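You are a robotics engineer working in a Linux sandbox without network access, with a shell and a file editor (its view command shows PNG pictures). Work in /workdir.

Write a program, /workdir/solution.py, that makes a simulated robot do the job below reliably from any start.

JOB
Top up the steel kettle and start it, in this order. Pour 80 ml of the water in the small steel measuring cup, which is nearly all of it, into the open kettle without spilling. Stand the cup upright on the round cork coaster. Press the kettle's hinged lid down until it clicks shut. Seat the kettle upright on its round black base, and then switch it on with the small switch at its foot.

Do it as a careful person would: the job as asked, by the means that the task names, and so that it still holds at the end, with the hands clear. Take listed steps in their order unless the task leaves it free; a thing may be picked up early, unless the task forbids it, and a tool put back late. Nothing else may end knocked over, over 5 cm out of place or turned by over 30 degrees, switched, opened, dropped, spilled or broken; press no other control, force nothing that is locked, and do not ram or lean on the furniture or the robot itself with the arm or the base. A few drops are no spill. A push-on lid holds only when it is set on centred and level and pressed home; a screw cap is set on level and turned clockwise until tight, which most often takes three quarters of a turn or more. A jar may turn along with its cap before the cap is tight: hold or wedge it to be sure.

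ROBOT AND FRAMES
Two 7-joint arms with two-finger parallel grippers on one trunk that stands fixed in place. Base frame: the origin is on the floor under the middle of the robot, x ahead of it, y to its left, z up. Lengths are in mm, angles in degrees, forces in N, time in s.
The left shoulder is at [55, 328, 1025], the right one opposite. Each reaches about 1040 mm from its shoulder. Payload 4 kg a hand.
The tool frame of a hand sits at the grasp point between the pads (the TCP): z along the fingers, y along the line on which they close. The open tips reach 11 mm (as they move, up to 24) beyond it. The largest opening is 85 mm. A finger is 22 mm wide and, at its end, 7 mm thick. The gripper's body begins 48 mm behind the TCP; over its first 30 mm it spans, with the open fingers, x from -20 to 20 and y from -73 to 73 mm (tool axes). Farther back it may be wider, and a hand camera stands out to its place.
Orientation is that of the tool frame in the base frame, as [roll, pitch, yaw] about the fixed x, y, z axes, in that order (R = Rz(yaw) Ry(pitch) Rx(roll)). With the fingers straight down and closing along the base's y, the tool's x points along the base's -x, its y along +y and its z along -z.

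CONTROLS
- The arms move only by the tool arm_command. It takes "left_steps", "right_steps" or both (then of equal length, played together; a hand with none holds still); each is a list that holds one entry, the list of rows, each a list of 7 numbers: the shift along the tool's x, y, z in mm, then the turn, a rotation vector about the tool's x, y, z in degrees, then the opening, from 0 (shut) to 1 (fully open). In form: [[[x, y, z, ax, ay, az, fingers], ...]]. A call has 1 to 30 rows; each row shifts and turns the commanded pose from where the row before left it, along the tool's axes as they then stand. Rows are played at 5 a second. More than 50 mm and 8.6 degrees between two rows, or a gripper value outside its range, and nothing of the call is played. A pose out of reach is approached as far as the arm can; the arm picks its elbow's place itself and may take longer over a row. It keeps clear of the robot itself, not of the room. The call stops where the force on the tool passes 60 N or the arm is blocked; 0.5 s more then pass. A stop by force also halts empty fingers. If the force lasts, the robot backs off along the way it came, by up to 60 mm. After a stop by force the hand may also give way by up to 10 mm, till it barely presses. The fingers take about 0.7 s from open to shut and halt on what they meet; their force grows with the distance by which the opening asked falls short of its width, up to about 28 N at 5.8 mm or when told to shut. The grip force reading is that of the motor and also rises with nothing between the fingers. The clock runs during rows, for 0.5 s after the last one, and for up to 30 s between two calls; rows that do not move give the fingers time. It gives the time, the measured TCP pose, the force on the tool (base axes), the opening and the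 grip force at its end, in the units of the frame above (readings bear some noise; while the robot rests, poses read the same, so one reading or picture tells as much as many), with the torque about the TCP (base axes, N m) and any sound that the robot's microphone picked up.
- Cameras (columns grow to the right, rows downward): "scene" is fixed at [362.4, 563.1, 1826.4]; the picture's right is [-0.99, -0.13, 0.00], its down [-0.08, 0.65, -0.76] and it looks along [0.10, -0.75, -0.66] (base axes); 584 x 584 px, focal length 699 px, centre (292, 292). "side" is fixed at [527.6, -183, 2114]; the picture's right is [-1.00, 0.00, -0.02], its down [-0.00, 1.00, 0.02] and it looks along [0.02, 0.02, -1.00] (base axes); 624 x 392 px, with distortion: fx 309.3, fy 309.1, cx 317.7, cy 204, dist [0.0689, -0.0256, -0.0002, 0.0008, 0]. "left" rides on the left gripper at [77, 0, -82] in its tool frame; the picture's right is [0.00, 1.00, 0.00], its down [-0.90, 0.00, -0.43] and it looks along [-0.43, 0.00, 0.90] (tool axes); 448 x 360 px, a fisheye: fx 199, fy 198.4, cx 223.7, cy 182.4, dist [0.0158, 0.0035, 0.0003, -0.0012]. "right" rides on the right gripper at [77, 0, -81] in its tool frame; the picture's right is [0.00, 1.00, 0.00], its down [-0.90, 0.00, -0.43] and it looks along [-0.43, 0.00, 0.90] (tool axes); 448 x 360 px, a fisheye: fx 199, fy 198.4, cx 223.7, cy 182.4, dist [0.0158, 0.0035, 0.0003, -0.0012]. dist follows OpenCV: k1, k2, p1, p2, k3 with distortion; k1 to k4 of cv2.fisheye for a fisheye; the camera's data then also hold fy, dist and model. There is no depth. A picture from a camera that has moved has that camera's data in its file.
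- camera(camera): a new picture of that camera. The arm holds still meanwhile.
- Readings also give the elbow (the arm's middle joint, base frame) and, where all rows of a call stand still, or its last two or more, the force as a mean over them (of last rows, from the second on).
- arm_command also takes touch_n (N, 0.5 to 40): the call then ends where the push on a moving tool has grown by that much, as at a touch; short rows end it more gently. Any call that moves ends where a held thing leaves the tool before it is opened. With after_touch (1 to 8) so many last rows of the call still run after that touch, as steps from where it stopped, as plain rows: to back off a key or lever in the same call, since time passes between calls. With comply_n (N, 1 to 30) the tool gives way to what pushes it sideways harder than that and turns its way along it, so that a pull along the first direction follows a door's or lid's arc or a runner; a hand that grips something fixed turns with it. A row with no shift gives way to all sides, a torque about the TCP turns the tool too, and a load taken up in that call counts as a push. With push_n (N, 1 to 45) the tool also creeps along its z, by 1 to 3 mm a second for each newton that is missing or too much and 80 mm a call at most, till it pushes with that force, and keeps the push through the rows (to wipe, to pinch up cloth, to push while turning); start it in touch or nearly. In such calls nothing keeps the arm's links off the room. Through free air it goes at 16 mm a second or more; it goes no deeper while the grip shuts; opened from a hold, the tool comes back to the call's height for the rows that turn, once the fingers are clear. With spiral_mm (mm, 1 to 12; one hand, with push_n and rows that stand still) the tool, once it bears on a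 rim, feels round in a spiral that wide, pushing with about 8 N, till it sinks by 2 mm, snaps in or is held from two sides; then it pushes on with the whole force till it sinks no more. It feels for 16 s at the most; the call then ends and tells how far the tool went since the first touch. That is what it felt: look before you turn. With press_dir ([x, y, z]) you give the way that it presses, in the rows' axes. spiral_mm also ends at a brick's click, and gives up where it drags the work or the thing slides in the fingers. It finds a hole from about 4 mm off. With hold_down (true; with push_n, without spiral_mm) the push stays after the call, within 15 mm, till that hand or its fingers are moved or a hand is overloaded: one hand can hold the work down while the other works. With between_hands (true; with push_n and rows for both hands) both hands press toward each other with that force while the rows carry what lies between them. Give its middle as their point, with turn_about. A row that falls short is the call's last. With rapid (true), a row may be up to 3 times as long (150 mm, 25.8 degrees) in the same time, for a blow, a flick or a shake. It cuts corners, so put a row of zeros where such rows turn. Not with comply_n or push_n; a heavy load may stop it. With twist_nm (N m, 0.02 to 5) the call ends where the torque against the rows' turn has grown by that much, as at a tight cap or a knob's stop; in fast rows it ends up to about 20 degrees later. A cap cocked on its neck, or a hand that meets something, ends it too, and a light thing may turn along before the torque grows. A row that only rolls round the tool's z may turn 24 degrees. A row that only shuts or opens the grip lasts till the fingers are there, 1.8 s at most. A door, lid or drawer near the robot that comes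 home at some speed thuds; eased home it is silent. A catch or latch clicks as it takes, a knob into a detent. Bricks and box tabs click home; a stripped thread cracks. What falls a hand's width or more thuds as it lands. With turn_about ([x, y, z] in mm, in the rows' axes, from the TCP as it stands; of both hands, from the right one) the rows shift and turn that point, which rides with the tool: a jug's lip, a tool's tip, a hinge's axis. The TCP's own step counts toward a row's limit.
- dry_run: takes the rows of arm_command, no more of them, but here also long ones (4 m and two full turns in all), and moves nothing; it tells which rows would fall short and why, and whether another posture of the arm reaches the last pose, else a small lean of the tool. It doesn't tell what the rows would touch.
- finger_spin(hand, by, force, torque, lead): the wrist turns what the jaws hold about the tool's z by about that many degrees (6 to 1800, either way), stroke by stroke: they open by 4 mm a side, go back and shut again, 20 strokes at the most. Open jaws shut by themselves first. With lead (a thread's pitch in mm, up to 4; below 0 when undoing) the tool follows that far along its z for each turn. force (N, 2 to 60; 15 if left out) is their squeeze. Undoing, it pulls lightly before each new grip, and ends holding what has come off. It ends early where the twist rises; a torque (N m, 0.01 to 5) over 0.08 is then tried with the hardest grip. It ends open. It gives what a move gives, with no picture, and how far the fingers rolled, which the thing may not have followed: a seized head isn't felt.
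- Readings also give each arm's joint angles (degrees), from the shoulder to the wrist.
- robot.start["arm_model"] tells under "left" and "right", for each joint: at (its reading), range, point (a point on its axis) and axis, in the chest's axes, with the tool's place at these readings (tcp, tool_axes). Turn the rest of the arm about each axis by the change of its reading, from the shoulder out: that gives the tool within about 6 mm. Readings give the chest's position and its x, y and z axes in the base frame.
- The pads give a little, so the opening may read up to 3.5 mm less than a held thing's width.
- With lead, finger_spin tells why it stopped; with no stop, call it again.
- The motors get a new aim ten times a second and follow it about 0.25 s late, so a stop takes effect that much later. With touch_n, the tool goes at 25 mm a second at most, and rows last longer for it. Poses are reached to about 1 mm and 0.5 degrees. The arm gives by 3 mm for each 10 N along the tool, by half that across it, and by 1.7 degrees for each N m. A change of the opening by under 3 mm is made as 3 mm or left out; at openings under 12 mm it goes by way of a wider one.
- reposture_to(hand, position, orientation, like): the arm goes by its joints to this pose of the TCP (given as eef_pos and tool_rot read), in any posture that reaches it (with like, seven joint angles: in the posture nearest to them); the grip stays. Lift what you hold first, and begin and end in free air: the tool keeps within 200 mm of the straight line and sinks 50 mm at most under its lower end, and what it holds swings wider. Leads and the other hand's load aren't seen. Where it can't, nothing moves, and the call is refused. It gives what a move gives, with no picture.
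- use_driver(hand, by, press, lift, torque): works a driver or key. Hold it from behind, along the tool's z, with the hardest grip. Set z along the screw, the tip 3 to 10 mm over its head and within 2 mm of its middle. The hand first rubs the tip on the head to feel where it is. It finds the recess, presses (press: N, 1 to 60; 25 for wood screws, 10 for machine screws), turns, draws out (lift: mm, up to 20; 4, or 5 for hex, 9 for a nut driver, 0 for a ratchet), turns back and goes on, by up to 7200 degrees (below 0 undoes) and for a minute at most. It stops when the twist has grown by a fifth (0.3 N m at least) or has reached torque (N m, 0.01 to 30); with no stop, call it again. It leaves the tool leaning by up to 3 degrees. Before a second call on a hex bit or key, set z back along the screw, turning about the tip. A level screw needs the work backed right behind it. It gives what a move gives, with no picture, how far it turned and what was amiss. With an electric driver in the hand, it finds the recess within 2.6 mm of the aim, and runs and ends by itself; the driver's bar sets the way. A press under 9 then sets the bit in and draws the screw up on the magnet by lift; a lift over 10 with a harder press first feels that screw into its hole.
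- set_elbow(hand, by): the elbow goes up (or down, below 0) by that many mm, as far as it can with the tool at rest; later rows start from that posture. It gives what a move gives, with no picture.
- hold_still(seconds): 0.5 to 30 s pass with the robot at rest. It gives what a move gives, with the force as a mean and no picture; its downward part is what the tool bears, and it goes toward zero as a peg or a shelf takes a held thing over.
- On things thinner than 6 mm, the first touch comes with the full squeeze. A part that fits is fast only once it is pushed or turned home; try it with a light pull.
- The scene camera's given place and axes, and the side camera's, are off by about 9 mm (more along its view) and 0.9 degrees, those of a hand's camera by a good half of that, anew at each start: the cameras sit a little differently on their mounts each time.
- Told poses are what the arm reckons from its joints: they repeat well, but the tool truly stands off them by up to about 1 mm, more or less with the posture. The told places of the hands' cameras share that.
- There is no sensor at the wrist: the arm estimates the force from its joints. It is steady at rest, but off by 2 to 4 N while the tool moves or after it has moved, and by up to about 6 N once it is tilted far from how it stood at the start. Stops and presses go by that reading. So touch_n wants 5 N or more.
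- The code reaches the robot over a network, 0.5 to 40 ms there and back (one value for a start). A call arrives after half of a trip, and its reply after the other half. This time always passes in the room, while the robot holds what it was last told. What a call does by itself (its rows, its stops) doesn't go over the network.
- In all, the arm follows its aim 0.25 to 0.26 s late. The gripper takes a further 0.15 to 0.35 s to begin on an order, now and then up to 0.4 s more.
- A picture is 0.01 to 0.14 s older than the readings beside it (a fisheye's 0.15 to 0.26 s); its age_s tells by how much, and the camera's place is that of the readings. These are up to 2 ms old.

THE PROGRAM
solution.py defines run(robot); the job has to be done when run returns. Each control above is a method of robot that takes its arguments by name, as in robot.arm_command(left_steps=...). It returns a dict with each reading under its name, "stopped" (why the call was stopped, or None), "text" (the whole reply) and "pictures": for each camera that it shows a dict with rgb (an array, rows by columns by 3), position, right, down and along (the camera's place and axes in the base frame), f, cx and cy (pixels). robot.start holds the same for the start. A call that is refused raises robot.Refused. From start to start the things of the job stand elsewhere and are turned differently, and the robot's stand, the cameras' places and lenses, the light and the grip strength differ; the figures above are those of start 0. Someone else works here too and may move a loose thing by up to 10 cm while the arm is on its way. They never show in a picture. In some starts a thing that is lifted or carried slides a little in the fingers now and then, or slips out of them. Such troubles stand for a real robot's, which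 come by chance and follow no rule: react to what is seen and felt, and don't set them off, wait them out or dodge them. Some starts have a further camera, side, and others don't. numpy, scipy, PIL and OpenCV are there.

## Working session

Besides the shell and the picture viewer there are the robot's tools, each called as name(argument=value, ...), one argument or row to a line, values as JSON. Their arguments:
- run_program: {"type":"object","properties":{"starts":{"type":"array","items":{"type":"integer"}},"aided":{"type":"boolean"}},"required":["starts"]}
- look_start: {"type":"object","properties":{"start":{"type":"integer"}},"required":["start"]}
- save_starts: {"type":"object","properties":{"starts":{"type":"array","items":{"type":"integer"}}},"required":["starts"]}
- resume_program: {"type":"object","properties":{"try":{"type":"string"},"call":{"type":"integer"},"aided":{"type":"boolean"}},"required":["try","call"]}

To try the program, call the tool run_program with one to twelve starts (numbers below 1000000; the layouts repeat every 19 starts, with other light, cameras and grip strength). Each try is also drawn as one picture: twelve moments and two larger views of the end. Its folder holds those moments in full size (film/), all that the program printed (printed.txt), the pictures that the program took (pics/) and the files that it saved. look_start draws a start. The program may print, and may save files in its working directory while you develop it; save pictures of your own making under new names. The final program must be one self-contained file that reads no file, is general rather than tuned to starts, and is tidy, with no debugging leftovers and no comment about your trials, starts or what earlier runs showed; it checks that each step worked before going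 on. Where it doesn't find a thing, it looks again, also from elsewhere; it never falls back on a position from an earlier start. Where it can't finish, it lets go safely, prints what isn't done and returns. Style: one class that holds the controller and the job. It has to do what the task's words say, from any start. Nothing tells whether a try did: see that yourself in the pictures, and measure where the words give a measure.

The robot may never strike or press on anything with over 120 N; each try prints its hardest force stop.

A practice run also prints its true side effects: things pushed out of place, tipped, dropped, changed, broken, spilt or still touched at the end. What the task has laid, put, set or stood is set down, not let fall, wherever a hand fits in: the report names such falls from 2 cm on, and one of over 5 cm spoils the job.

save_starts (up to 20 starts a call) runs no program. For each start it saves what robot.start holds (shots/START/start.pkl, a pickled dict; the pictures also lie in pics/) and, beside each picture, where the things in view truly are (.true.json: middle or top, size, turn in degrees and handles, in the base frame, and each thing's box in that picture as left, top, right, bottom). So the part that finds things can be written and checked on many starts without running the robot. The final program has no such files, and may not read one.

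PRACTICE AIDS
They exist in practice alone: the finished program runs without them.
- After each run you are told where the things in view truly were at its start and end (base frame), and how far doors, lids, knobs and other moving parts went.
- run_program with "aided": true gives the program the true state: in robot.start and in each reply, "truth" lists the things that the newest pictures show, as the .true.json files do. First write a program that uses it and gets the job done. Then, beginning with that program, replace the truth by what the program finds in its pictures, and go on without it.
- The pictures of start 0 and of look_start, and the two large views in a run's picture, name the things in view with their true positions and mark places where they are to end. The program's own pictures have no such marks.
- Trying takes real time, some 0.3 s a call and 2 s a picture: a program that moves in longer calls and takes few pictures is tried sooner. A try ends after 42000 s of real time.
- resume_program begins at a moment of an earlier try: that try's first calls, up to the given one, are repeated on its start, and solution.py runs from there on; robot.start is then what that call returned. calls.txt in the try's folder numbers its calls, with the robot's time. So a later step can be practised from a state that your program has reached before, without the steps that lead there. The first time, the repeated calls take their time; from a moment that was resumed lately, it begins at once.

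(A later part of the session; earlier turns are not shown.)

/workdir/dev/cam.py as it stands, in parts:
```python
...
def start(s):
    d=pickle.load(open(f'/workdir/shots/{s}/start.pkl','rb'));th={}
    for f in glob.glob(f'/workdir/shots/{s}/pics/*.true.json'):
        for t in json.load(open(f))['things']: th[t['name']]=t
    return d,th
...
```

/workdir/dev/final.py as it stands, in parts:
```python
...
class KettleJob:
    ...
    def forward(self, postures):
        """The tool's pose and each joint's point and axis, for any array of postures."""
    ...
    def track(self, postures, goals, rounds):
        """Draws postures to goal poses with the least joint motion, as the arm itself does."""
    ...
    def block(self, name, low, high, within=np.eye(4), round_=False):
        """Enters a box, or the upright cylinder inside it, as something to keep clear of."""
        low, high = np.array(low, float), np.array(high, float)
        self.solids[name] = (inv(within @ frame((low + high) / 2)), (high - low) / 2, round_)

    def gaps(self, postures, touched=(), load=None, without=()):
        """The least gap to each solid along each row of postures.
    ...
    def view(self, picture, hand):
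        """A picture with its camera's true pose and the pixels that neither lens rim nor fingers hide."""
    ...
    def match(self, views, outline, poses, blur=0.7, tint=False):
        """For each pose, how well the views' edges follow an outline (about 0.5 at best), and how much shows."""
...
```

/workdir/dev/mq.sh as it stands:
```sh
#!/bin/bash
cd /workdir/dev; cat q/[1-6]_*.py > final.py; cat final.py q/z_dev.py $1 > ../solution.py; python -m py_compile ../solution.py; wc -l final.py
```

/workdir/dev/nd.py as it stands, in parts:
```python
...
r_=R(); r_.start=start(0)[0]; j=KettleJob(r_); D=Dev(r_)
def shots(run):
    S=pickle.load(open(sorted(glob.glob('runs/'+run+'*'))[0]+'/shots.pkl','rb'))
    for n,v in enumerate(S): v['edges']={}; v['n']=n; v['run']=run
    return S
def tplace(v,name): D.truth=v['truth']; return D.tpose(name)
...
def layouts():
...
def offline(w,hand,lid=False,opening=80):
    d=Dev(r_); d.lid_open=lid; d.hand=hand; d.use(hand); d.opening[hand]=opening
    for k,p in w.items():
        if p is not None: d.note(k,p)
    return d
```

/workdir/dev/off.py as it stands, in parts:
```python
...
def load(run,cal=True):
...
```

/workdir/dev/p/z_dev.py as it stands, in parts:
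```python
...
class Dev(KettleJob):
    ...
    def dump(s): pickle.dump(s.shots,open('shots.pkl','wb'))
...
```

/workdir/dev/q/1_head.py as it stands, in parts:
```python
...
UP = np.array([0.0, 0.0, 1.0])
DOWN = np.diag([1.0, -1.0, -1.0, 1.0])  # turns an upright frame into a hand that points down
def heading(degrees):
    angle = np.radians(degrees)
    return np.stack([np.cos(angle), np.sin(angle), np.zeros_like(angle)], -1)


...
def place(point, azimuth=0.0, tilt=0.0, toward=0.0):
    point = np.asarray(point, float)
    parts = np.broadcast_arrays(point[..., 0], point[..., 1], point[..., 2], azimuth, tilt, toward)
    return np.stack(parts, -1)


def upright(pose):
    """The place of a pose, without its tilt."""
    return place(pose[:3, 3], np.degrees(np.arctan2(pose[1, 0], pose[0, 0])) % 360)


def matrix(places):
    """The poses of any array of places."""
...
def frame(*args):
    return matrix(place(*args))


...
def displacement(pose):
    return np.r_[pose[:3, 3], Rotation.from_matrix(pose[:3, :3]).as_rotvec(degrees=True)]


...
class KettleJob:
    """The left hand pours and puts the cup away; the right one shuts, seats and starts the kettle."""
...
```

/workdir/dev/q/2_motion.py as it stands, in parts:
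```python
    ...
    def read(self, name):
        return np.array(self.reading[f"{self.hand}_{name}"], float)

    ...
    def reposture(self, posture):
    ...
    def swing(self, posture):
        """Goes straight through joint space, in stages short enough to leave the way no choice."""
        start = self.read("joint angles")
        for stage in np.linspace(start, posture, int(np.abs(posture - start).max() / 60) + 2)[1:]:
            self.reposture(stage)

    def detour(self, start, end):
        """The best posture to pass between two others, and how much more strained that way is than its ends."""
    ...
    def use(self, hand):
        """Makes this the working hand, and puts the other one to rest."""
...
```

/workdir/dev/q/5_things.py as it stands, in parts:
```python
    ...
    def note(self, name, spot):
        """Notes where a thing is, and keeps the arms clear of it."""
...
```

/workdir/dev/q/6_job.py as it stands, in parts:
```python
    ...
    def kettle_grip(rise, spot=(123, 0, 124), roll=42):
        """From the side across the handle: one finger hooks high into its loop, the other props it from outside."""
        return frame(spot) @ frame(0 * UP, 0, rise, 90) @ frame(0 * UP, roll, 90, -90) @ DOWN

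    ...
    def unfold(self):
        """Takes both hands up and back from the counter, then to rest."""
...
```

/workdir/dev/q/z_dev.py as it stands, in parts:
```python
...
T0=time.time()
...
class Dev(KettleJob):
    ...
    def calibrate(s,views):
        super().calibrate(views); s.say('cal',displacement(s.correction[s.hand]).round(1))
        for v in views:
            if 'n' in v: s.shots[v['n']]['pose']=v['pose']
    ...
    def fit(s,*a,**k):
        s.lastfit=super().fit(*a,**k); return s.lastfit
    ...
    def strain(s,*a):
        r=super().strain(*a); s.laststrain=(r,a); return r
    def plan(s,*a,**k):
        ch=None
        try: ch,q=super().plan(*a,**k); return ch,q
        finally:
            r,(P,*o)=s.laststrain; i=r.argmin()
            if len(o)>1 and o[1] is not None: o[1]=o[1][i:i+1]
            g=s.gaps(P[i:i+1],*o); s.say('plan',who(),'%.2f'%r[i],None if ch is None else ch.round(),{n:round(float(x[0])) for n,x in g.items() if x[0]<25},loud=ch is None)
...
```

View /workdir/dev/a.jpg

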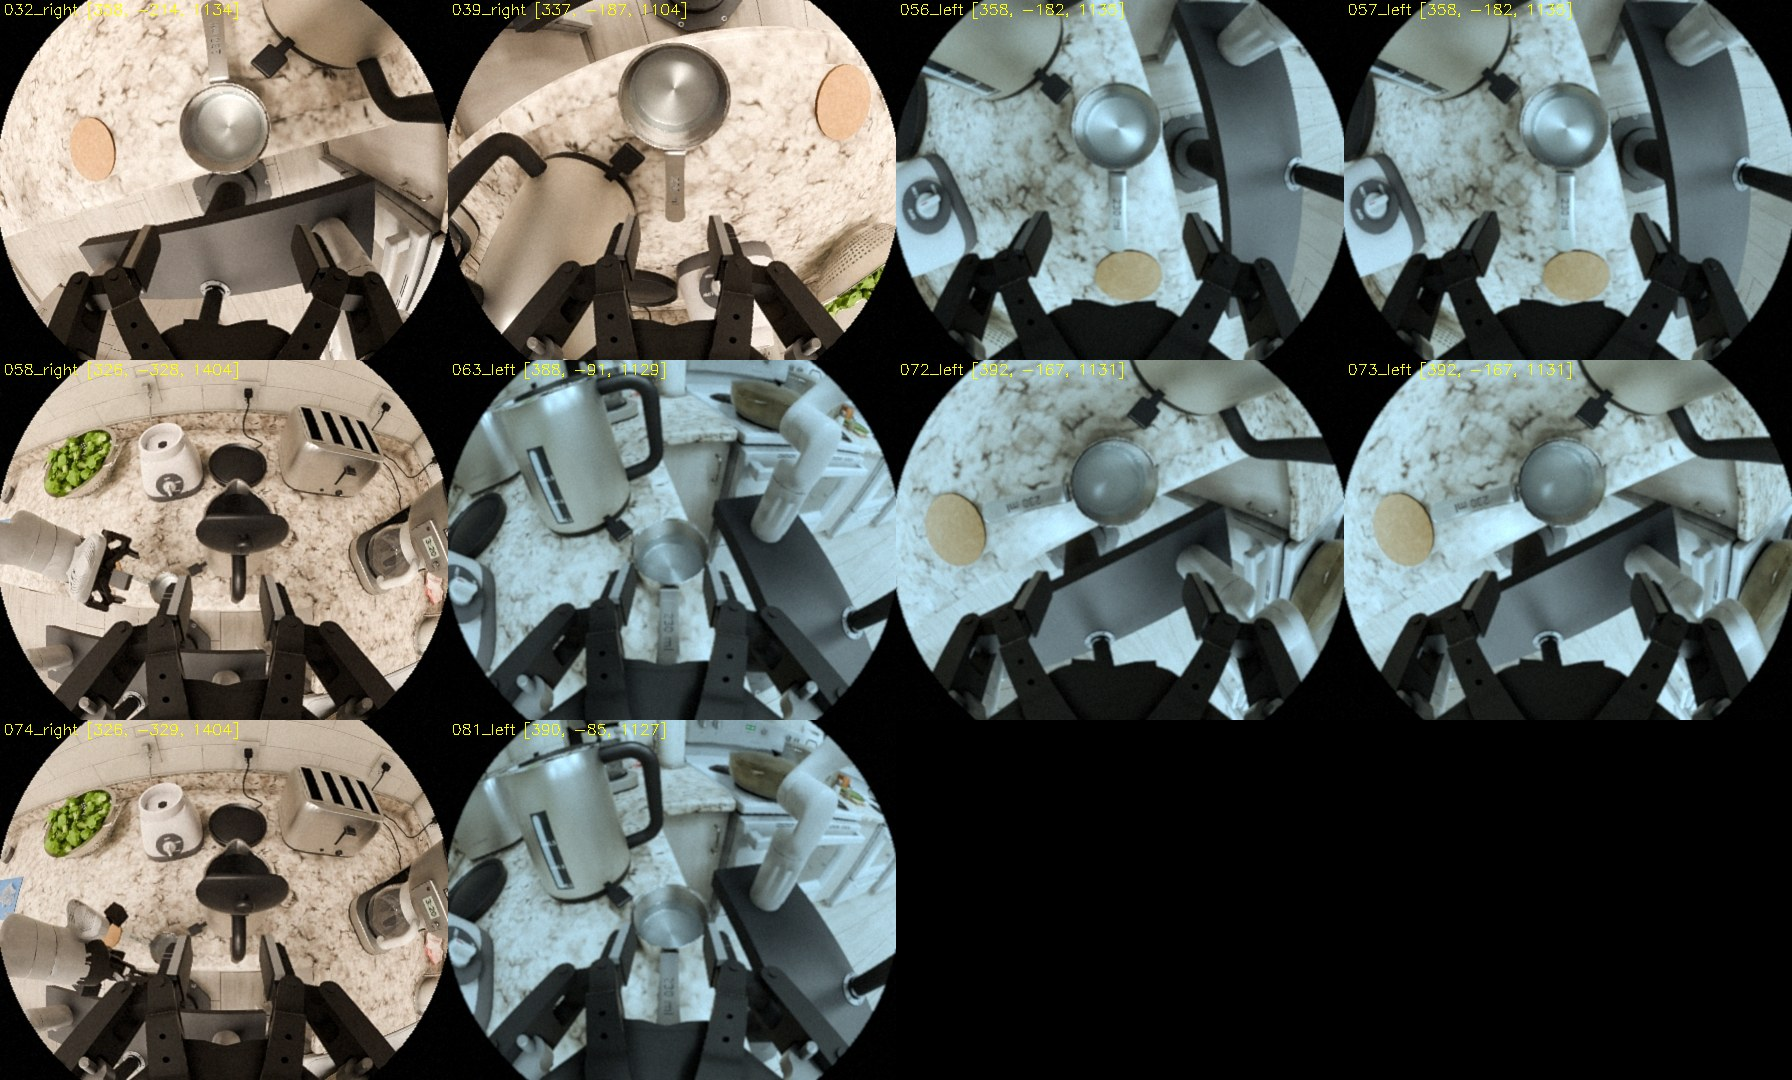

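View /workdir/dev/b.jpg

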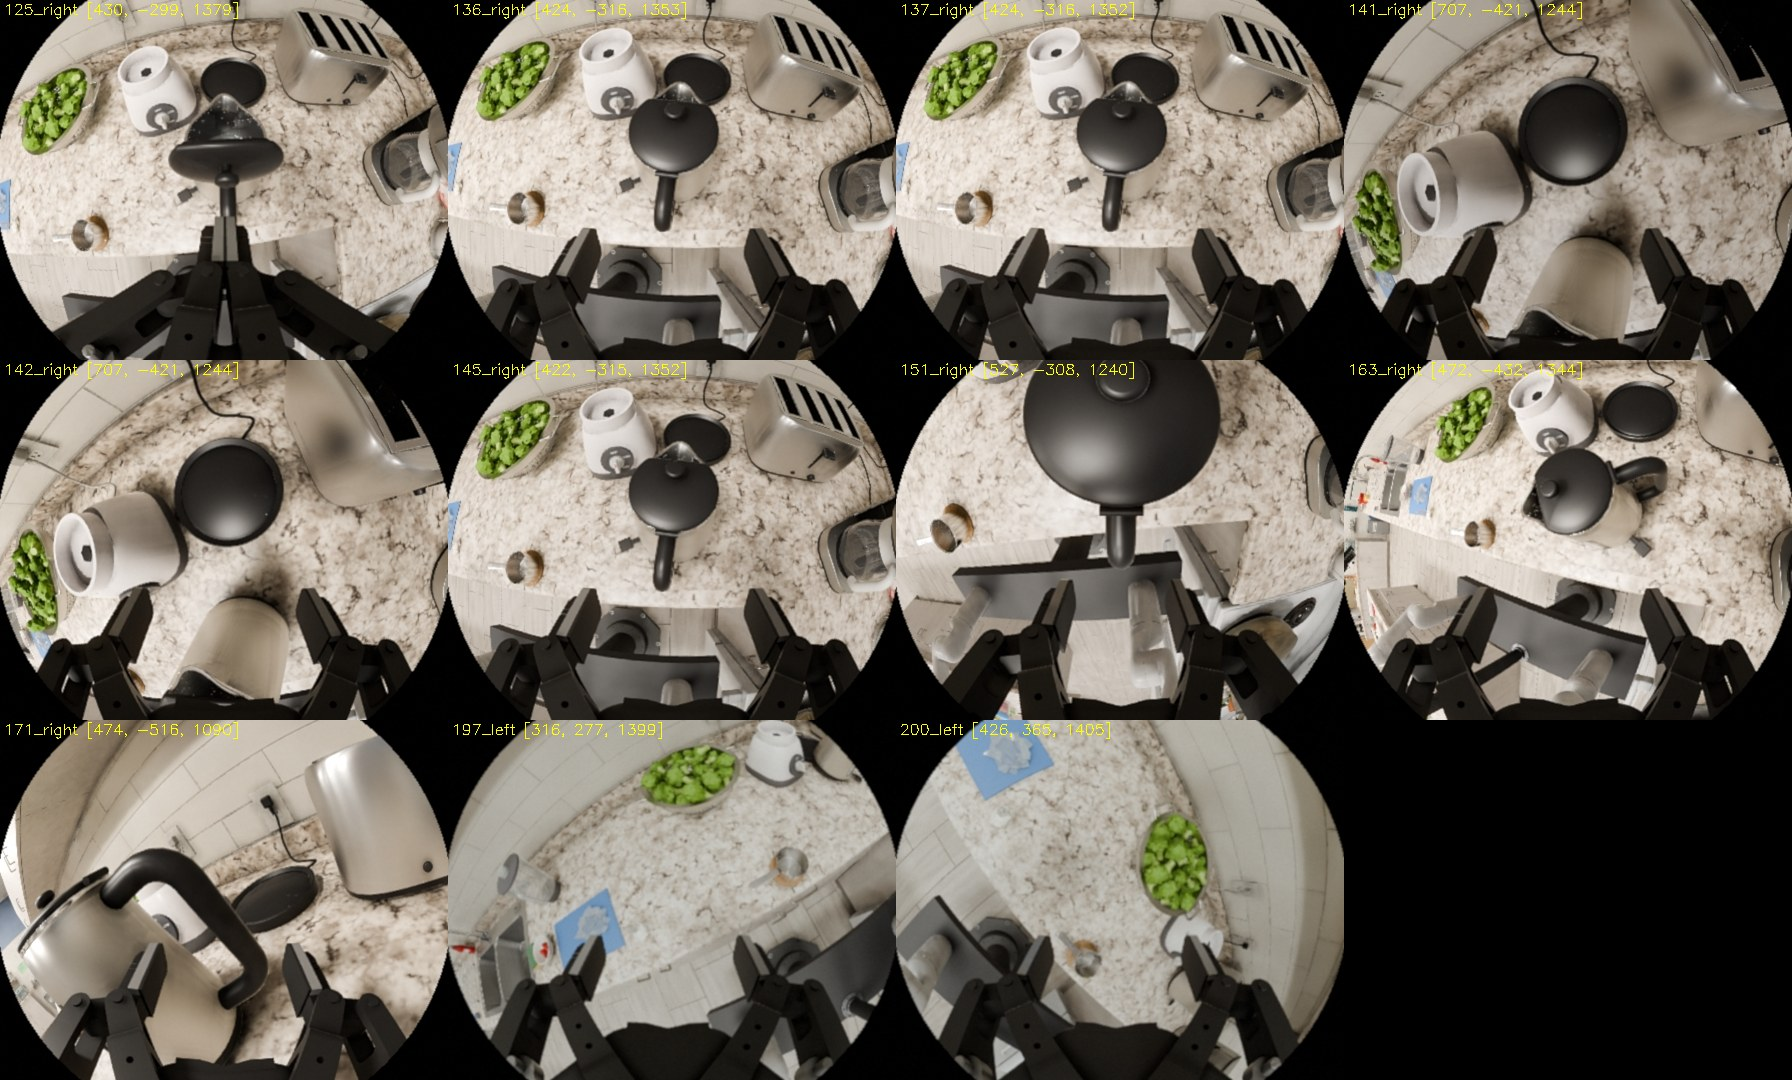

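```bash
cd /workdir; cat > dev/n6.py <<'E'
exec(open('/workdir/dev/nd.py').read())
import io,contextlib
print(np.array(r_.start['arm_model']['right']['range']).T)
for run in ('037_start65','037_start66','037_start67','037_start60','037_start57'):
    S=shots(run); v=[v for v in S if v['tag'].startswith('release')][0]
    w=dict(v['where']); w['kettle']=place(w['base'][:3]+16*UP,v['where']['kettle'][3])
    d=offline(w,'right',opening=70); q=np.array(v['read']['right_joint angles']); print(run,'seat q',q,w['kettle'].round())
    k=upright(v['tool']@inv(v['grip'])); e=matrix(k)@d.kettle_grip(0,(124,0,114),58)
    for g in (e,e@frame(-60*UP),frame(70*UP)@e@frame(-60*UP)):
        q=d.track(q[None],g[None],6)[0]; print('   ',q.round(),g[:3,3].round(),{n:round(float(x[0])) for n,x in d.gaps(q[None,None]).items() if x[0]<40})
    d.opening['right']=85; here=w['kettle']
    grip = frame(270 * UP, 0, 16) @ frame(0 * UP, -90) @ DOWN @ inv(d.mount['right'])
    end=d.plan(lambda *angles: ([place(here[:3] + 196 * UP, *angles)], grip, 0),[(-70,70),(12,30),here[3]+np.array([-50,20])])[1]
    m,st=KettleJob.detour(d,q,end); print('  via',m.round(),'end',end.round(),'%.2f'%st)
    for a,b in ((q,m),(m,end)):
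        st=np.linspace(a,b,int(np.abs(b-a).max()/60)+2)
        for s0,s1 in zip(st,st[1:]):
            P=d.forward(np.linspace(s0,s1,21))[0][:,:3,3]; L=P[-1]-P[0]; t=np.clip((P-P[0])@L/(L@L),0,1)
            print('     stage',s1.round(),P[-1].round(),'dev %.0f sink %.0f'%(norm(P-P[0]-t[:,None]*L,axis=1).max(),min(P[0,2],P[-1,2])-P[:,2].min()))
E
python dev/n6.py
```

```text
[[-175. -126. -175.    2. -175. -117. -175.]
 [ 175.  126.  175.  145.  175.  117.  175.]]
037_start65 seat q [ 13.1  41.1   7.9 112.3 -57.  -69.3 -26.4] [ 791. -417.  930.  219.    0.    0.]
    [ 19.  46.  11. 102. -73. -71.  -4.] [ 699. -491. 1053.] {'kettle foot': 34, 'kettle': -4, 'kettle handle': -17, 'kettle lid': 30, 'left appliances': 14, 'right appliances': 18}
    [ 24.  44.   9. 106. -78. -76.  -5.] [ 665. -442. 1053.] {'kettle': 15, 'kettle handle': 21, 'left appliances': 15}
    [ 25.  36.  10. 104. -79. -74.   6.] [ 665. -442. 1123.] {'kettle': 19, 'kettle handle': 25, 'kettle lid': 21, 'left appliances': 18}
  via [ -6. -34. -13. 115. -13.  -2. -35.] end [-5. 12.  1. 69.  2. 60. -1.] 0.21
     stage [  9.   1.  -1. 110. -46. -38. -15.] [ 652. -356. 1371.] dev 37 sink 0
     stage [ -6. -34. -13. 115. -13.  -2. -35.] [ 437. -246. 1472.] dev 36 sink 0
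     stage [ -6. -11.  -6.  92.  -6.  29. -18.] [ 580. -304. 1382.] dev 13 sink 0
     stage [-5. 12.  1. 69.  2. 60. -1.] [ 649. -397. 1248.] dev 11 sink 0
037_start66 seat q [  1.7  45.2 -21.1 105.7 -63.  -88.1 -13.2] [ 790. -365.  930.  218.    0.    0.]
    [  6.  50. -18.  98. -70. -92.   4.] [ 693. -441. 1047.] {'kettle foot': 30, 'kettle': 1, 'kettle handle': -17, 'kettle lid': 38, 'left appliances': 13, 'right appliances': 23}
    [ 12.  49. -20. 101. -75. -98.   2.] [ 660. -391. 1047.] {'kettle foot': 38, 'kettle': 19, 'kettle handle': 21, 'left appliances': 14}
    [ 11.  41. -21.  99. -76. -96.  11.] [ 660. -391. 1117.] {'kettle': 21, 'kettle handle': 23, 'kettle lid': 25, 'left appliances': 19}
  via [ -0. -26. -18. 115. -35. -13.   5.] end [-0. 11.  2. 70.  1. 60.  3.] 0.18
     stage [  5.   8. -20. 107. -55. -55.   8.] [ 659. -296. 1365.] dev 32 sink 0
     stage [ -0. -26. -18. 115. -35. -13.   5.] [ 471. -187. 1468.] dev 33 sink 0
     stage [ -0.  -8.  -8.  92. -17.  23.   4.] [ 600. -214. 1380.] dev 20 sink 0
     stage [-0. 11.  2. 70.  1. 60.  3.] [ 648. -357. 1248.] dev 17 sink 0
037_start67 seat q [ -5.3  39.9 -24.5 122.6 -51.5 -87.7 -22. ] [ 742. -368.  930.  221.    0.    0.]
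    [  3.  45. -20. 113. -65. -93.  -4.] [ 651. -447. 1047.] {'kettle foot': 32, 'kettle': 2, 'kettle handle': -16, 'kettle lid': 37, 'left appliances': 30, 'right appliances': 12}
    [   9.   45.  -23.  116.  -72. -100.   -7.] [ 613. -400. 1047.] {'kettle foot': 40, 'kettle': 21, 'kettle handle': 22, 'left appliances': 31}
    [  7.  35. -25. 114. -73. -96.   3.] [ 613. -400. 1117.] {'kettle': 22, 'kettle handle': 25, 'kettle lid': 26, 'left appliances': 32}
  via [ -1. -29. -20. 119. -33. -13.  -1.] end [-2.  4.  0. 78.  1. 58. -4.] 0.21
     stage [  3.   3. -23. 117. -53. -54.   1.] [ 619. -289. 1330.] dev 27 sink 0
     stage [ -1. -29. -20. 119. -33. -13.  -1.] [ 452. -179. 1441.] dev 28 sink 0
     stage [ -2. -12. -10.  98. -16.  23.  -2.] [ 565. -211. 1360.] dev 19 sink 0
     stage [-2.  4.  0. 78.  1. 58. -4.] [ 600. -356. 1248.] dev 16 sink 0
037_start60 seat q [  0.4  39.3 -19.8 122.5 -55.9 -87.1 -26.2] [ 739. -366.  930.  218.    0.    0.]
    [  8.  44. -16. 113. -68. -92.  -6.] [ 643. -437. 1047.] {'kettle foot': 33, 'kettle': 2, 'kettle handle': -16, 'kettle lid': 39, 'left appliances': 23, 'right appliances': 24}
    [ 14.  44. -19. 116. -75. -98.  -8.] [ 605. -390. 1047.] {'kettle': 24, 'kettle handle': 28, 'left appliances': 21}
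    [ 13.  34. -20. 114. -76. -94.   3.] [ 605. -390. 1117.] {'kettle': 25, 'kettle handle': 29, 'kettle lid': 29, 'left appliances': 34}
  via [ -1. -29. -18. 119. -35. -13.  -1.] end [-3.  4.  1. 78. -0. 58.  1.] 0.19
     stage [  6.   3. -19. 117. -56. -54.   1.] [ 617. -298. 1324.] dev 26 sink 0
     stage [ -1. -29. -18. 119. -35. -13.  -1.] [ 455. -195. 1442.] dev 28 sink 0
     stage [ -2. -13.  -9.  99. -18.  23.   0.] [ 564. -220. 1361.] dev 19 sink 0
     stage [-3.  4.  1. 78. -0. 58.  1.] [ 597. -358. 1248.] dev 16 sink 0
037_start57 seat q [ -4.6  23.7  13.6 126.4  -4.  -48.8 -49.8] [ 841. -417.  930.  290.    0.    0.]
    [ 15.  34.  20. 129. -35. -68. -31.] [ 645. -507. 1081.] {}
    [ 21.  31.  19. 137. -41. -74. -31.] [ 596. -473. 1081.] {}
    [ 23.  18.  21. 133. -44. -64. -17.] [ 596. -473. 1151.] {}
plan  0.04 None {}Traceback (most recent call last):
  File "/workdir/dev/n6.py", line 13, in <module>
    end=d.plan(lambda *angles: ([place(here[:3] + 196 * UP, *angles)], grip, 0),[(-70,70),(12,30),here[3]+np.array([-50,20])])[1]
        ~~~~~~^^^^^^^^^^^^^^^^^^^^^^^^^^^^^^^^^^^^^^^^^^^^^^^^^^^^^^^^^^^^^^^^^^^^^^^^^^^^^^^^^^^^^^^^^^^^^^^^^^^^^^^^^^^^^^^^
  File "<string>", line 1187, in plan
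  File "<string>", line 440, in plan
RuntimeError: no clear way was found
```

```bash
cd /workdir; cat >> dev/nd.py <<'E'
def cleanview(run,name,wide,cal={}):
    import json
    def raw(n):
        f='runs/%s/pics/%s'%(run,n); c=json.load(open(f+'.json')); c['rgb']=cv2.imread(f+'.png')[...,::-1].copy(); return c
    hand=name.split('_')[1]
    if (run,hand) not in cal:
        j.correction[hand]=np.eye(4); j.reading={**j.reading,hand+'_grip_width':85.}
        V=[j.view(raw(os.path.basename(f)[:-4]),hand) for f in sorted(glob.glob('runs/%s/pics/*_%s.png'%(run,hand)))[1:4]]
        j.calibrate(V); cal[run,hand]=j.correction[hand]
    j.correction[hand]=cal[run,hand]; j.reading={**j.reading,hand+'_grip_width':wide}
    v=j.view(raw(name),hand); v.update(run=run,n=int(name[:3]),tag=hand); return v
E
cat > dev/n7.py <<'E'
exec(open('/workdir/dev/nd.py').read())
RUNS=[os.path.basename(d) for d in sorted(glob.glob('runs/041*')+glob.glob('runs/037*')+glob.glob('runs/026*'))]
G=np.stack(np.meshgrid(*[np.arange(-110,110,3.5)]*2,0),-1).reshape(-1,3); near=norm(G,axis=1)<12; far=norm(G,axis=1)>20
def rel(v,t):
    o=[]
    for blur in (1.5,3):
        s=j.match([v],j.CUP_RIM,frame(G+t[:3]),blur)[0]; o+=[s[near].max(),s[far].max()]
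    return np.array(o)
def show(tag,v,t):
    p,sc=j.fit([v],j.CUP_RIM,matrix(t),(5,5,0,0,0,0)); o=rel(v,t); print(tag,'rim %.2f'%sc,'ratio %.2f %.2f'%(o[0]/o[1],o[2]/o[3]),o.round(2),flush=True)
if sys.argv[1]=='0':
    v=cleanview('042_start81','056_left',85); p,sc=j.fit([v],j.CUP_RIM,frame((370,-185,966)),(15,15,0,0,0,0)); t=upright(p); print(t,sc)
    for n in ('063_left','081_left','124_left','134_left'):
        if os.path.exists('runs/042_start81/pics/%s.png'%n): show('042 81 %s x'%n,cleanview('042_start81',n,45),t)
for run in RUNS[int(sys.argv[1])::2]:
    try: S=shots(run)
    except Exception: continue
    for v in [v for v in S if v['tag'].endswith('cup/locate') or v['tag'].endswith('cup/confirm')][:6]:
        t=tplace(v,'cup')
        if t is None or abs(t[2]-968)>6 or norm(v['where']['cup'][:2]-t[:2])>10 or (run[-2:]=='57' and v['n']>6): continue
        show('%s %s %d %s'%(run[:3],run[9:],v['n'],v['tag']),v,v['where']['cup'])
E
(python dev/n7.py 0 > /tmp/a0 & python dev/n7.py 1 > /tmp/a1; wait); head -5 /tmp/a0; cat /tmp/a0 /tmp/a1 | sort -k8 -n | head -16;  cat /tmp/a0 /tmp/a1 | wc -l
cat > dev/n8.py <<'E'
exec(open('/workdir/dev/nd.py').read())
L=layouts()
for n in (2,5,0):
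    w=dict(L[n]); w['kettle']=place(w['base'][:3]+16*UP,216); w['cup']=place(w['coaster'][:3]+57*UP,110)
    d=offline(w,'right',opening=70)
    try: d.plan(d.carrying_way,[(210,305),(-1,20),(208,232),(0,1),(35,36),(0,1)],("counter",),d.KETTLE_POINTS,"kettle")
    except RuntimeError: pass
    print(d.log[-1]); r,(P,*o)=d.laststrain; i=r.argmin(); print(P[i,[0,-1]].round(), d.strain(np.linspace(d.REST,P[i,0],24)[None]),{n:round(float(x[0])) for n,x in d.gaps(np.linspace(d.REST,P[i,0],24)[None]).items() if x[0]<20})
E
python dev/n8.py
```

```text
[ 361.52250079 -191.45202988  966.            0.            0.            0.        ] 0.37461436
042 81 063_left x rim 0.15 ratio 0.77 0.75 [0.09 0.11 0.06 0.08]
042 81 081_left x rim 0.16 ratio 0.80 0.75 [0.09 0.11 0.06 0.08]
042 81 124_left x rim 0.15 ratio 0.70 0.60 [0.08 0.12 0.05 0.09]
042 81 134_left x rim 0.08 ratio 0.11 0.06 [0.01 0.13 0.01 0.09]
[ 361.52250079 -191.45202988  966.            0.            0.            0.        ] 0.37461436
042 81 134_left x rim 0.08 ratio 0.11 0.06 [0.01 0.13 0.01 0.09]
041 74 7 turn_cup/confirm rim 0.18 ratio 0.68 0.65 [0.06 0.09 0.04 0.06]
041 74 17 turn_cup/confirm rim 0.17 ratio 0.69 0.74 [0.06 0.09 0.05 0.07]
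042 81 124_left x rim 0.15 ratio 0.70 0.60 [0.08 0.12 0.05 0.09]
041 74 9 turn_cup/confirm rim 0.19 ratio 0.76 0.71 [0.07 0.1  0.05 0.07]
042 81 063_left x rim 0.15 ratio 0.77 0.75 [0.09 0.11 0.06 0.08]
042 81 081_left x rim 0.16 ratio 0.80 0.75 [0.09 0.11 0.06 0.08]
041 69 8 take_cup/locate rim 0.41 ratio 1.24 1.32 [0.27 0.22 0.21 0.16]
041 76 11 take_cup/confirm rim 0.25 ratio 1.27 1.00 [0.15 0.12 0.1  0.1 ]
037 65 9 take_cup/confirm rim 0.29 ratio 1.50 1.20 [0.18 0.12 0.12 0.1 ]
041 76 7 turn_cup/confirm rim 0.28 ratio 1.51 1.29 [0.16 0.11 0.11 0.08]
037 66 7 turn_cup/confirm rim 0.35 ratio 1.52 1.71 [0.18 0.12 0.14 0.08]
037 65 6 take_cup/locate rim 0.34 ratio 1.59 1.32 [0.22 0.14 0.16 0.12]
026 61 8 take_cup/locate rim 0.36 ratio 1.65 1.58 [0.22 0.13 0.15 0.09]
026 63 11 take_cup/confirm rim 0.34 ratio 1.69 1.36 [0.2  0.12 0.14 0.1 ]
99
plan  8.66 None {'left appliances': -30, 'right appliances': 25}
   0.0 plan  8.66 None {'left appliances': -30, 'right appliances': 25}
[[ 18.  33.  -9. 100. -80. -85.   0.]
 [ 13.  45.  -6. 101. -73. -83. -15.]] [0.23163822] {}
plan  8.56 None {'left appliances': -20, 'right appliances': -7}
   0.0 plan  8.56 None {'left appliances': -20, 'right appliances': -7}
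[[ 13.  16.  -4. 120. -68. -63.  -7.]
 [ 17.  38.  -2. 112. -76. -76. -18.]] [0.44532314] {'kettle handle': 13}
plan  8.66 None {'left appliances': -30, 'right appliances': 25}
   0.0 plan  8.66 None {'left appliances': -30, 'right appliances': 25}
[[  7.  36. -14.  93. -73. -81.   3.]
 [  4.  49. -11.  93. -67. -80.  -9.]] [0.19037531] {}
```

```bash
cd /workdir; cat > dev/x20.py <<'E'

def run(robot):
    d=Dev(robot); d.unfold(); d.hand='right'
    A=np.array([5.,8,-20,107,-55,-55,8]); d.swing(A)
    def t(q,back=True):
        q=np.array(q,float); a=d.read('joint angles')
        try:
            d.reposture(q); print('ok ',q,'err',np.abs(d.read('joint angles')-q).max().round())
            if back: d.swing(A)
        except robot.Refused as e: print('REF',q,d.forward(q)[0][:3,3].round(),str(e)[:60])
    for q in ([0,-26,-18,115,-35,-13,5],[-6,-34,-13,115,-13,-2,-35],[0,-26,-18,115,-35,0,5],[0,-26,-18,115,-35,-28,5],[0,-26,-18,115,-35,4,5],[0,-26,-18,100,-35,-13,5],[0,-15,-18,115,-35,-13,5],
              [0,-33,-18,119,-35,-13,5],[0,-33,-18,125,-35,-25,5],[0,-40,-18,115,-35,-25,5],[0,0,-18,105,-35,0,5],[0,0,-18,105,-35,-30,5],[0,-45,-18,115,-35,-13,5],[0,-45,-18,100,-35,-13,5]): t(q)
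E
dev/mq.sh x20.py; cat > dev/n9.py <<'E'
exec(open('/workdir/dev/nd.py').read())
RUNS=[os.path.basename(d) for d in sorted(glob.glob('runs/041*')+glob.glob('runs/037*')+glob.glob('runs/026*'))]
rg=np.random.default_rng(1); H=j.OUTLINES['cup'][1]; full=np.vstack(j.OUTLINES['cup'])
def both(v,g):
    p,sc=j.fit([v],j.CUP_RIM,g,(5,5,0,0,0,0)); q,h=j.fit([v],H,p,(0,2,0,0,0,1.5))
    return sc,h,norm(displacement(inv(g)@p))
def show(tag,v,t):
    sc,h,ch=both(v,matrix(t)); F=[]
    for k in range(8):
        a,b,c=both(v,matrix(t+place(rg.uniform(22,100)*heading(rg.uniform(0,360)))))
        if c<15: F.append((a,b))
    print(tag,'rim %.2f h %.2f'%(sc,h),flush=True); ALL.extend(F)
ALL=[]
if sys.argv[1]=='0':
    for n in ('063_left','081_left','124_left'): show('042 81 %s x'%n,cleanview('042_start81',n,45),place((361.5,-191.5,966),float(os.environ.get('AZ',90))))
for run in RUNS[int(sys.argv[1])::2]:
    try: S=shots(run)
    except Exception: continue
    for v in [v for v in S if v['tag'].endswith('cup/locate') or v['tag'].endswith('cup/confirm')][:6]:
        t=tplace(v,'cup')
        if t is None or abs(t[2]-968)>6 or norm(v['where']['cup'][:2]-t[:2])>10 or (run[-2:]=='57' and v['n']>6): continue
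        show('%s %s %d %s'%(run[:3],run[9:],v['n'],v['tag']),v,v['where']['cup'])
np.save('/tmp/F%s.npy'%sys.argv[1],np.array(ALL))
E
(python dev/n9.py 0 > /tmp/a0 & python dev/n9.py 1 > /tmp/a1; wait); cat /tmp/a0 /tmp/a1 | sort -k6 -n | head -16; python - <<'E'
import numpy as np
F=np.vstack([np.load('/tmp/F0.npy'),np.load('/tmp/F1.npy')]); print(len(F),np.percentile(F,[50,80,90,95,99],axis=0).round(2))
for a in (0.1,0.12,0.14,0.16): print(a,[(b,int(((F[:,0]>a)&(F[:,1]>b)).sum())) for b in (0,0.1,0.13,0.16,0.2)])
E
```

```text
1104 final.py
042 81 063_left x rim 0.15 h 0.01
042 81 124_left x rim 0.15 h 0.03
042 81 081_left x rim 0.16 h 0.00
041 74 17 turn_cup/confirm rim 0.17 h 0.16
041 74 7 turn_cup/confirm rim 0.18 h 0.17
041 74 9 turn_cup/confirm rim 0.19 h 0.19
041 76 11 take_cup/confirm rim 0.25 h 0.12
041 74 6 turn_cup/locate rim 0.27 h 0.16
041 76 7 turn_cup/confirm rim 0.27 h 0.29
037 65 9 take_cup/confirm rim 0.29 h 0.08
041 68 9 take_cup/confirm rim 0.29 h 0.05
041 70 6 take_cup/locate rim 0.29 h 0.21
041 74 8 turn_cup/locate rim 0.29 h 0.16
037 60 9 take_cup/confirm rim 0.31 h 0.18
041 70 9 take_cup/confirm rim 0.31 h 0.04
041 76 12 take_cup/confirm rim 0.31 h 0.19
578 [[0.06 0.03]
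 [0.09 0.08]
 [0.1  0.11]
 [0.12 0.14]
 [0.14 0.21]]
0.1 [(0, 45), (0.1, 7), (0.13, 4), (0.16, 1), (0.2, 1)]
0.12 [(0, 18), (0.1, 4), (0.13, 3), (0.16, 0), (0.2, 0)]
0.14 [(0, 4), (0.1, 0), (0.13, 0), (0.16, 0), (0.2, 0)]
0.16 [(0, 0), (0.1, 0), (0.13, 0), (0.16, 0), (0.2, 0)]
```

run_program(
  starts=[78],
  aided=true,
)

```text
start 78: the program ran to its end; ended at 115 s after 37 calls; force stops 0; side effects: none; picture: runs/043_start78/film.png
truly, at the start (base frame, mm): measuring cup middle [513.0, -23.0, 940.0], turned 94.0 degrees; kettle middle [511.0, -257.0, 1012.0], turned -176.0 degrees; cork coaster middle [454.0, 152.0, 916.0], turned -113.0 degrees; kettle lid middle [489.0, -259.0, 1170.0], turned to 81.9 degrees (shut 0.0, open 82.0); kettle base top [791.0, -366.0, 931.0], turned 180.0 degrees; kettle switch middle [481.0, -162.0, 936.0], turned to -0.0 degrees (shut 0.0, open 14.0); knotted salt sachet middle [475.0, 485.0, 955.0], turned 180.0 degrees; broccoli floret middle [682.0, 187.0, 1052.0], turned -104.0 degrees; blender base dial middle [667.0, -182.0, 984.0], turned to 0.0 degrees (shut 0.0, open 140.0); coffee maker brew button middle [410.0, -700.0, 1186.0], slid to -0.0 (shut 0.0, open 3.0); broccoli floret middle [702.0, 208.0, 1008.0], turned -107.0 degrees; broccoli floret middle [683.0, 151.0, 1013.0], turned -31.0 degrees; broccoli floret middle [741.0, 216.0, 1027.0], turned 177.0 degrees; broccoli floret middle [725.0, 164.0, 1038.0], turned 90.0 degrees; broccoli floret middle [712.0, 116.0, 1032.0], turned -129.0 degrees; crumpled freezer bag middle [570.0, 640.0, 931.0], turned 180.0 degrees
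truly, at the end (base frame, mm): measuring cup middle [513.0, -23.0, 940.0], turned 94.0 degrees; kettle middle [511.0, -257.0, 1012.0], turned -176.0 degrees; cork coaster middle [454.0, 152.0, 916.0], turned -113.0 degrees; kettle lid middle [489.0, -259.0, 1170.0], turned to 81.9 degrees (shut 0.0, open 82.0); kettle base top [791.0, -366.0, 931.0], turned 180.0 degrees; kettle switch middle [481.0, -162.0, 936.0], turned to -0.0 degrees (shut 0.0, open 14.0); blender base dial middle [667.0, -182.0, 984.0], turned to 0.0 degrees (shut 0.0, open 140.0); knotted salt sachet middle [475.0, 485.0, 955.0], turned 180.0 degrees; blender base middle [765.0, -165.0, 996.0], turned -80.0 degrees; kettle base plug middle [978.0, -400.0, 1075.0], turned -90.0 degrees; broccoli floret middle [682.0, 187.0, 1052.0], turned -104.0 degrees
truly, parts that move: kettle lid turns from 0 (shut) to 82 (open) degrees: 81.9 at the start, 81.9 to 81.9 on the way, 81.9 at the end; kettle switch turns from 0 (shut) to 14 (open) degrees: -0 at the start, -0 to -0 on the way, -0 at the end; blender base dial turns from 0 (shut) to 140 (open) degrees: 0 at the start, 0 to 0 on the way, 0 at the end; coffee maker brew button slides from 0 (shut) to 3 (open) mm: -0 at the start, -0 to -0 on the way, -0 at the end; mug cupboard left door turns from 0 (shut) to 100 (open) degrees: 0 at the start, 0 to 0 on the way, 0 at the end
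ok  [  0. -26. -18. 115. -35. -13.   5.] err 2.0
ok  [ -6. -34. -13. 115. -13.  -2. -35.] err 79.0
ok  [  0. -26. -18. 115. -35.   0.   5.] err 2.0
ok  [  0. -26. -18. 115. -35. -28.   5.] err 1.0
ok  [  0. -26. -18. 115. -35.   4.   5.] err 3.0
REF [  0. -26. -18. 115. -35.   4.   5.] [ 467. -145. 1381.] it found no way there; nothing moved
ok  [  0. -26. -18. 100. -35. -13.   5.] err 1.0
ok  [  0. -15. -18. 115. -35. -13.   5.] err 1.0
ok  [  0. -33. -18. 119. -35. -13.   5.] err 25.0
ok  [  0. -33. -18. 125. -35. -25.   5.] err 27.0
REF [  0. -40. -18. 115. -35. -25.   5.] [ 329. -220. 1599.] it found no way there; nothing moved
ok  [  0.   0. -18. 105. -35.   0.   5.] err 1.0
ok  [  0.   0. -18. 105. -35. -30.   5.] err 3.0
ok  [  0. -45. -18. 115. -35. -13.   5.] err 155.0
ok  [  0. -45. -18. 100. -35. -13.   5.] err 116.0
```

```bash
cd /workdir; cat > dev/x21.py <<'E'

def run(robot):
    d=Dev(robot); d.unfold(); d.hand='right'; d.use('right'); rg=np.random.default_rng(int(time.time()*1000)%100000)
    d.note('blender',place((740,-165,914))); d.block('low',(150,-2000,0),(2000,2000,1240))
    lo,hi=np.array([-50,-45,-50,50,-100,-100,-150]),np.array([50,35,50,130,100,110,150]); R=[]
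    def t(q,kind):
        a=d.read('joint angles')
        try: d.reposture(q); R.append((kind,a,q,d.read('joint angles'),d.reading['text'][:200])); return True
        except robot.Refused as e: R.append((kind,a,q,None,str(e))); return False
        except RuntimeError as e: R.append((kind+'stop',a,q,d.read('joint angles'),str(e))); return True
    try:
        while len(R)<130 and time.time()-T0<600:
            a=d.read('joint angles'); C=np.clip(a+rg.uniform(-1,1,(300,7))*[30,35,30,30,55,55,55],lo,hi)
            s=d.strain(np.linspace(a,C,10,axis=1)[:,2:]); q=C[np.argmax(s<0.25)] if s.min()<0.25 else C[s.argmin()]
            if not t(q,'new'):
                t(q,'same') or t(q+rg.normal(0,2,7),'jitter') or t((q+a)/2,'half')
    finally: pickle.dump(R,open('R.pkl','wb')); print(len(R),'real',time.time()-T0)
E
dev/mq.sh x21.py
```

```text
1104 final.py
```

run_program(
  starts=[78,77],
  aided=true,
)

```text
start 78: the program ran to its end; ended at 253 s after 107 calls; force stops 5, the hardest at 75 N; side effects: none; picture: runs/044_start78/film.png
truly, at the start (base frame, mm): measuring cup middle [513.0, -23.0, 940.0], turned 94.0 degrees; kettle middle [511.0, -257.0, 1012.0], turned -176.0 degrees; cork coaster middle [454.0, 152.0, 916.0], turned -113.0 degrees; kettle lid middle [489.0, -259.0, 1170.0], turned to 81.9 degrees (shut 0.0, open 82.0); kettle base top [791.0, -366.0, 931.0], turned 180.0 degrees; kettle switch middle [481.0, -162.0, 936.0], turned to -0.0 degrees (shut 0.0, open 14.0); knotted salt sachet middle [475.0, 485.0, 955.0], turned 180.0 degrees; broccoli floret middle [682.0, 187.0, 1052.0], turned -104.0 degrees; blender base dial middle [667.0, -182.0, 984.0], turned to 0.0 degrees (shut 0.0, open 140.0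); coffee maker brew button middle [410.0, -700.0, 1186.0], slid to -0.0 (shut 0.0, open 3.0); broccoli floret middle [702.0, 208.0, 1008.0], turned -107.0 degrees; broccoli floret middle [683.0, 151.0, 1013.0], turned -31.0 degrees; broccoli floret middle [741.0, 216.0, 1027.0], turned 177.0 degrees; broccoli floret middle [725.0, 164.0, 1038.0], turned 90.0 degrees; broccoli floret middle [712.0, 116.0, 1032.0], turned -129.0 degrees; crumpled freezer bag middle [570.0, 640.0, 931.0], turned 180.0 degrees
truly, at the end (base frame, mm): measuring cup middle [513.0, -23.0, 940.0], turned 94.0 degrees; kettle middle [511.0, -257.0, 1012.0], turned -176.0 degrees; cork coaster middle [454.0, 152.0, 916.0], turned -113.0 degrees; kettle lid middle [489.0, -259.0, 1170.0], turned to 81.9 degrees (shut 0.0, open 82.0); kettle base top [791.0, -366.0, 931.0], turned 180.0 degrees; kettle switch middle [481.0, -162.0, 936.0], turned to -0.0 degrees (shut 0.0, open 14.0); mug cupboard right door middle [663.0, -525.0, 1837.0], turned to 0.0 degrees (shut 0.0, open 100.0); coffee cupboard door middle [663.0, -974.0, 1837.0], turned to 0.0 degrees (shut 0.0, open 100.0); knotted salt sachet middle [475.0, 485.0, 955.0], turned 180.0 degrees; coffee maker lid middle [493.0, -813.0, 1262.0], turned to -0.0 degrees (shut 0.0, open 100.0); broccoli floret middle [682.0, 187.0, 1052.0], turned -104.0 degrees
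truly, parts that move: kettle lid turns from 0 (shut) to 82 (open) degrees: 81.9 at the start, 81.9 to 81.9 on the way, 81.9 at the end; kettle switch turns from 0 (shut) to 14 (open) degrees: -0 at the start, -0 to -0 on the way, -0 at the end; blender base dial turns from 0 (shut) to 140 (open) degrees: 0 at the start, 0 to 0 on the way, 0 at the end; coffee maker brew button slides from 0 (shut) to 3 (open) mm: -0 at the start, -0 to -0 on the way, -0 at the end; coffee maker lid turns from 0 (shut) to 100 (open) degrees: -0 at the start, -0 to -0 on the way, -0 at the end; mug cupboard left door turns from 0 (shut) to 100 (open) degrees: 0 at the start, 0 to 0 on the way, 0 at the end; toaster lever slides from 0 (shut) to 74 (open) mm: -0 at the start, -0 to -0 on the way, -0 at the end; left range front left knob turns from 0 (shut) to 290 (open) degrees: 0 at the start, 0 to 0 on the way, 0 at the end
STOP  stopped (right hand): the force on the tool passed its limit at 62 N (the readings are from after the stop); t
STOP  stopped (right hand): the force on the tool passed its limit at 75 N (the readings are from after the stop); t
STOP  stopped (right hand): the force on the tool passed its limit at 60 N (the readings are from after the stop); t
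STOP  stopped (right hand): the arm was blocked (hand on something outside); the commanded pose is now the measured 
STOP  stopped (right hand): the force on the tool passed its limit at 71 N (the readings are from after the stop); t
STOP  stopped (right hand): the held thing left the tool; the commanded pose is now the measured one
STOP  stopped (right hand): the force on the tool passed its limit at 68 N (the readings are from after the stop); t
103 real 603.7145142555237

start 77: the program ran to its end; ended at 260 s after 88 calls; force stops 2, the hardest at 74 N; side effects: none; picture: runs/044_start77/film.png
truly, at the start (base frame, mm): measuring cup middle [474.0, -164.0, 940.0], turned 106.0 degrees; kettle middle [539.0, -350.0, 1012.0], turned -180.0 degrees; cork coaster middle [473.0, 237.0, 916.0], turned -35.0 degrees; kettle lid middle [517.0, -351.0, 1170.0], turned to 81.9 degrees (shut 0.0, open 82.0); kettle base top [841.0, -366.0, 931.0], turned 180.0 degrees; kettle switch middle [515.0, -253.0, 936.0], turned to -0.0 degrees (shut 0.0, open 14.0); knotted salt sachet middle [525.0, 485.0, 955.0], turned 180.0 degrees; broccoli floret middle [732.0, 187.0, 1052.0], turned -104.0 degrees; blender base dial middle [717.0, -182.0, 984.0], turned to 0.0 degrees (shut 0.0, open 140.0); broccoli floret middle [752.0, 208.0, 1008.0], turned -107.0 degrees; broccoli floret middle [733.0, 151.0, 1013.0], turned -31.0 degrees; crumpled freezer bag middle [620.0, 640.0, 931.0], turned 180.0 degrees; broccoli floret middle [775.0, 164.0, 1038.0], turned 90.0 degrees; broccoli floret middle [791.0, 216.0, 1027.0], turned 177.0 degrees
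truly, at the end (base frame, mm): measuring cup middle [474.0, -164.0, 940.0], turned 106.0 degrees; kettle middle [539.0, -350.0, 1012.0], turned -180.0 degrees; cork coaster middle [473.0, 237.0, 916.0], turned -35.0 degrees; kettle lid middle [517.0, -351.0, 1170.0], turned to 81.9 degrees (shut 0.0, open 82.0); kettle base top [841.0, -366.0, 931.0], turned 180.0 degrees; kettle switch middle [515.0, -253.0, 936.0], turned to -0.0 degrees (shut 0.0, open 14.0); knotted salt sachet middle [525.0, 485.0, 955.0], turned 180.0 degrees
truly, parts that move: kettle lid turns from 0 (shut) to 82 (open) degrees: 81.9 at the start, 81.9 to 81.9 on the way, 81.9 at the end; kettle switch turns from 0 (shut) to 14 (open) degrees: -0 at the start, -0 to -0 on the way, -0 at the end; blender base dial turns from 0 (shut) to 140 (open) degrees: 0 at the start, 0 to 0 on the way, 0 at the end; mug cupboard right door turns from 0 (shut) to 100 (open) degrees: 0 at the start, 0 to 0 on the way, 0 at the end; mug cupboard left door turns from 0 (shut) to 100 (open) degrees: 0 at the start, 0 to 0 on the way, 0 at the end
STOP  stopped (right hand): the force on the tool passed its limit at 69 N (the readings are from after the stop); t
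STOP  stopped (right hand): the arm was blocked (hand on something outside); the commanded pose is now the measured 
STOP  stopped (right hand): the arm was blocked (hand on something outside); the commanded pose is now the measured 
STOP  stopped (right hand): the arm was blocked (hand on something outside); the commanded pose is now the measured 
STOP  stopped (right hand): the arm was blocked (hand on something outside); the commanded pose is now the measured 
STOP  stopped (right hand): the arm was blocked (hand on something outside); the commanded pose is now the measured 
STOP  stopped (right hand): the force on the tool passed its limit at 74 N (the readings are from after the stop); t
84 real 603.2331857681274
```

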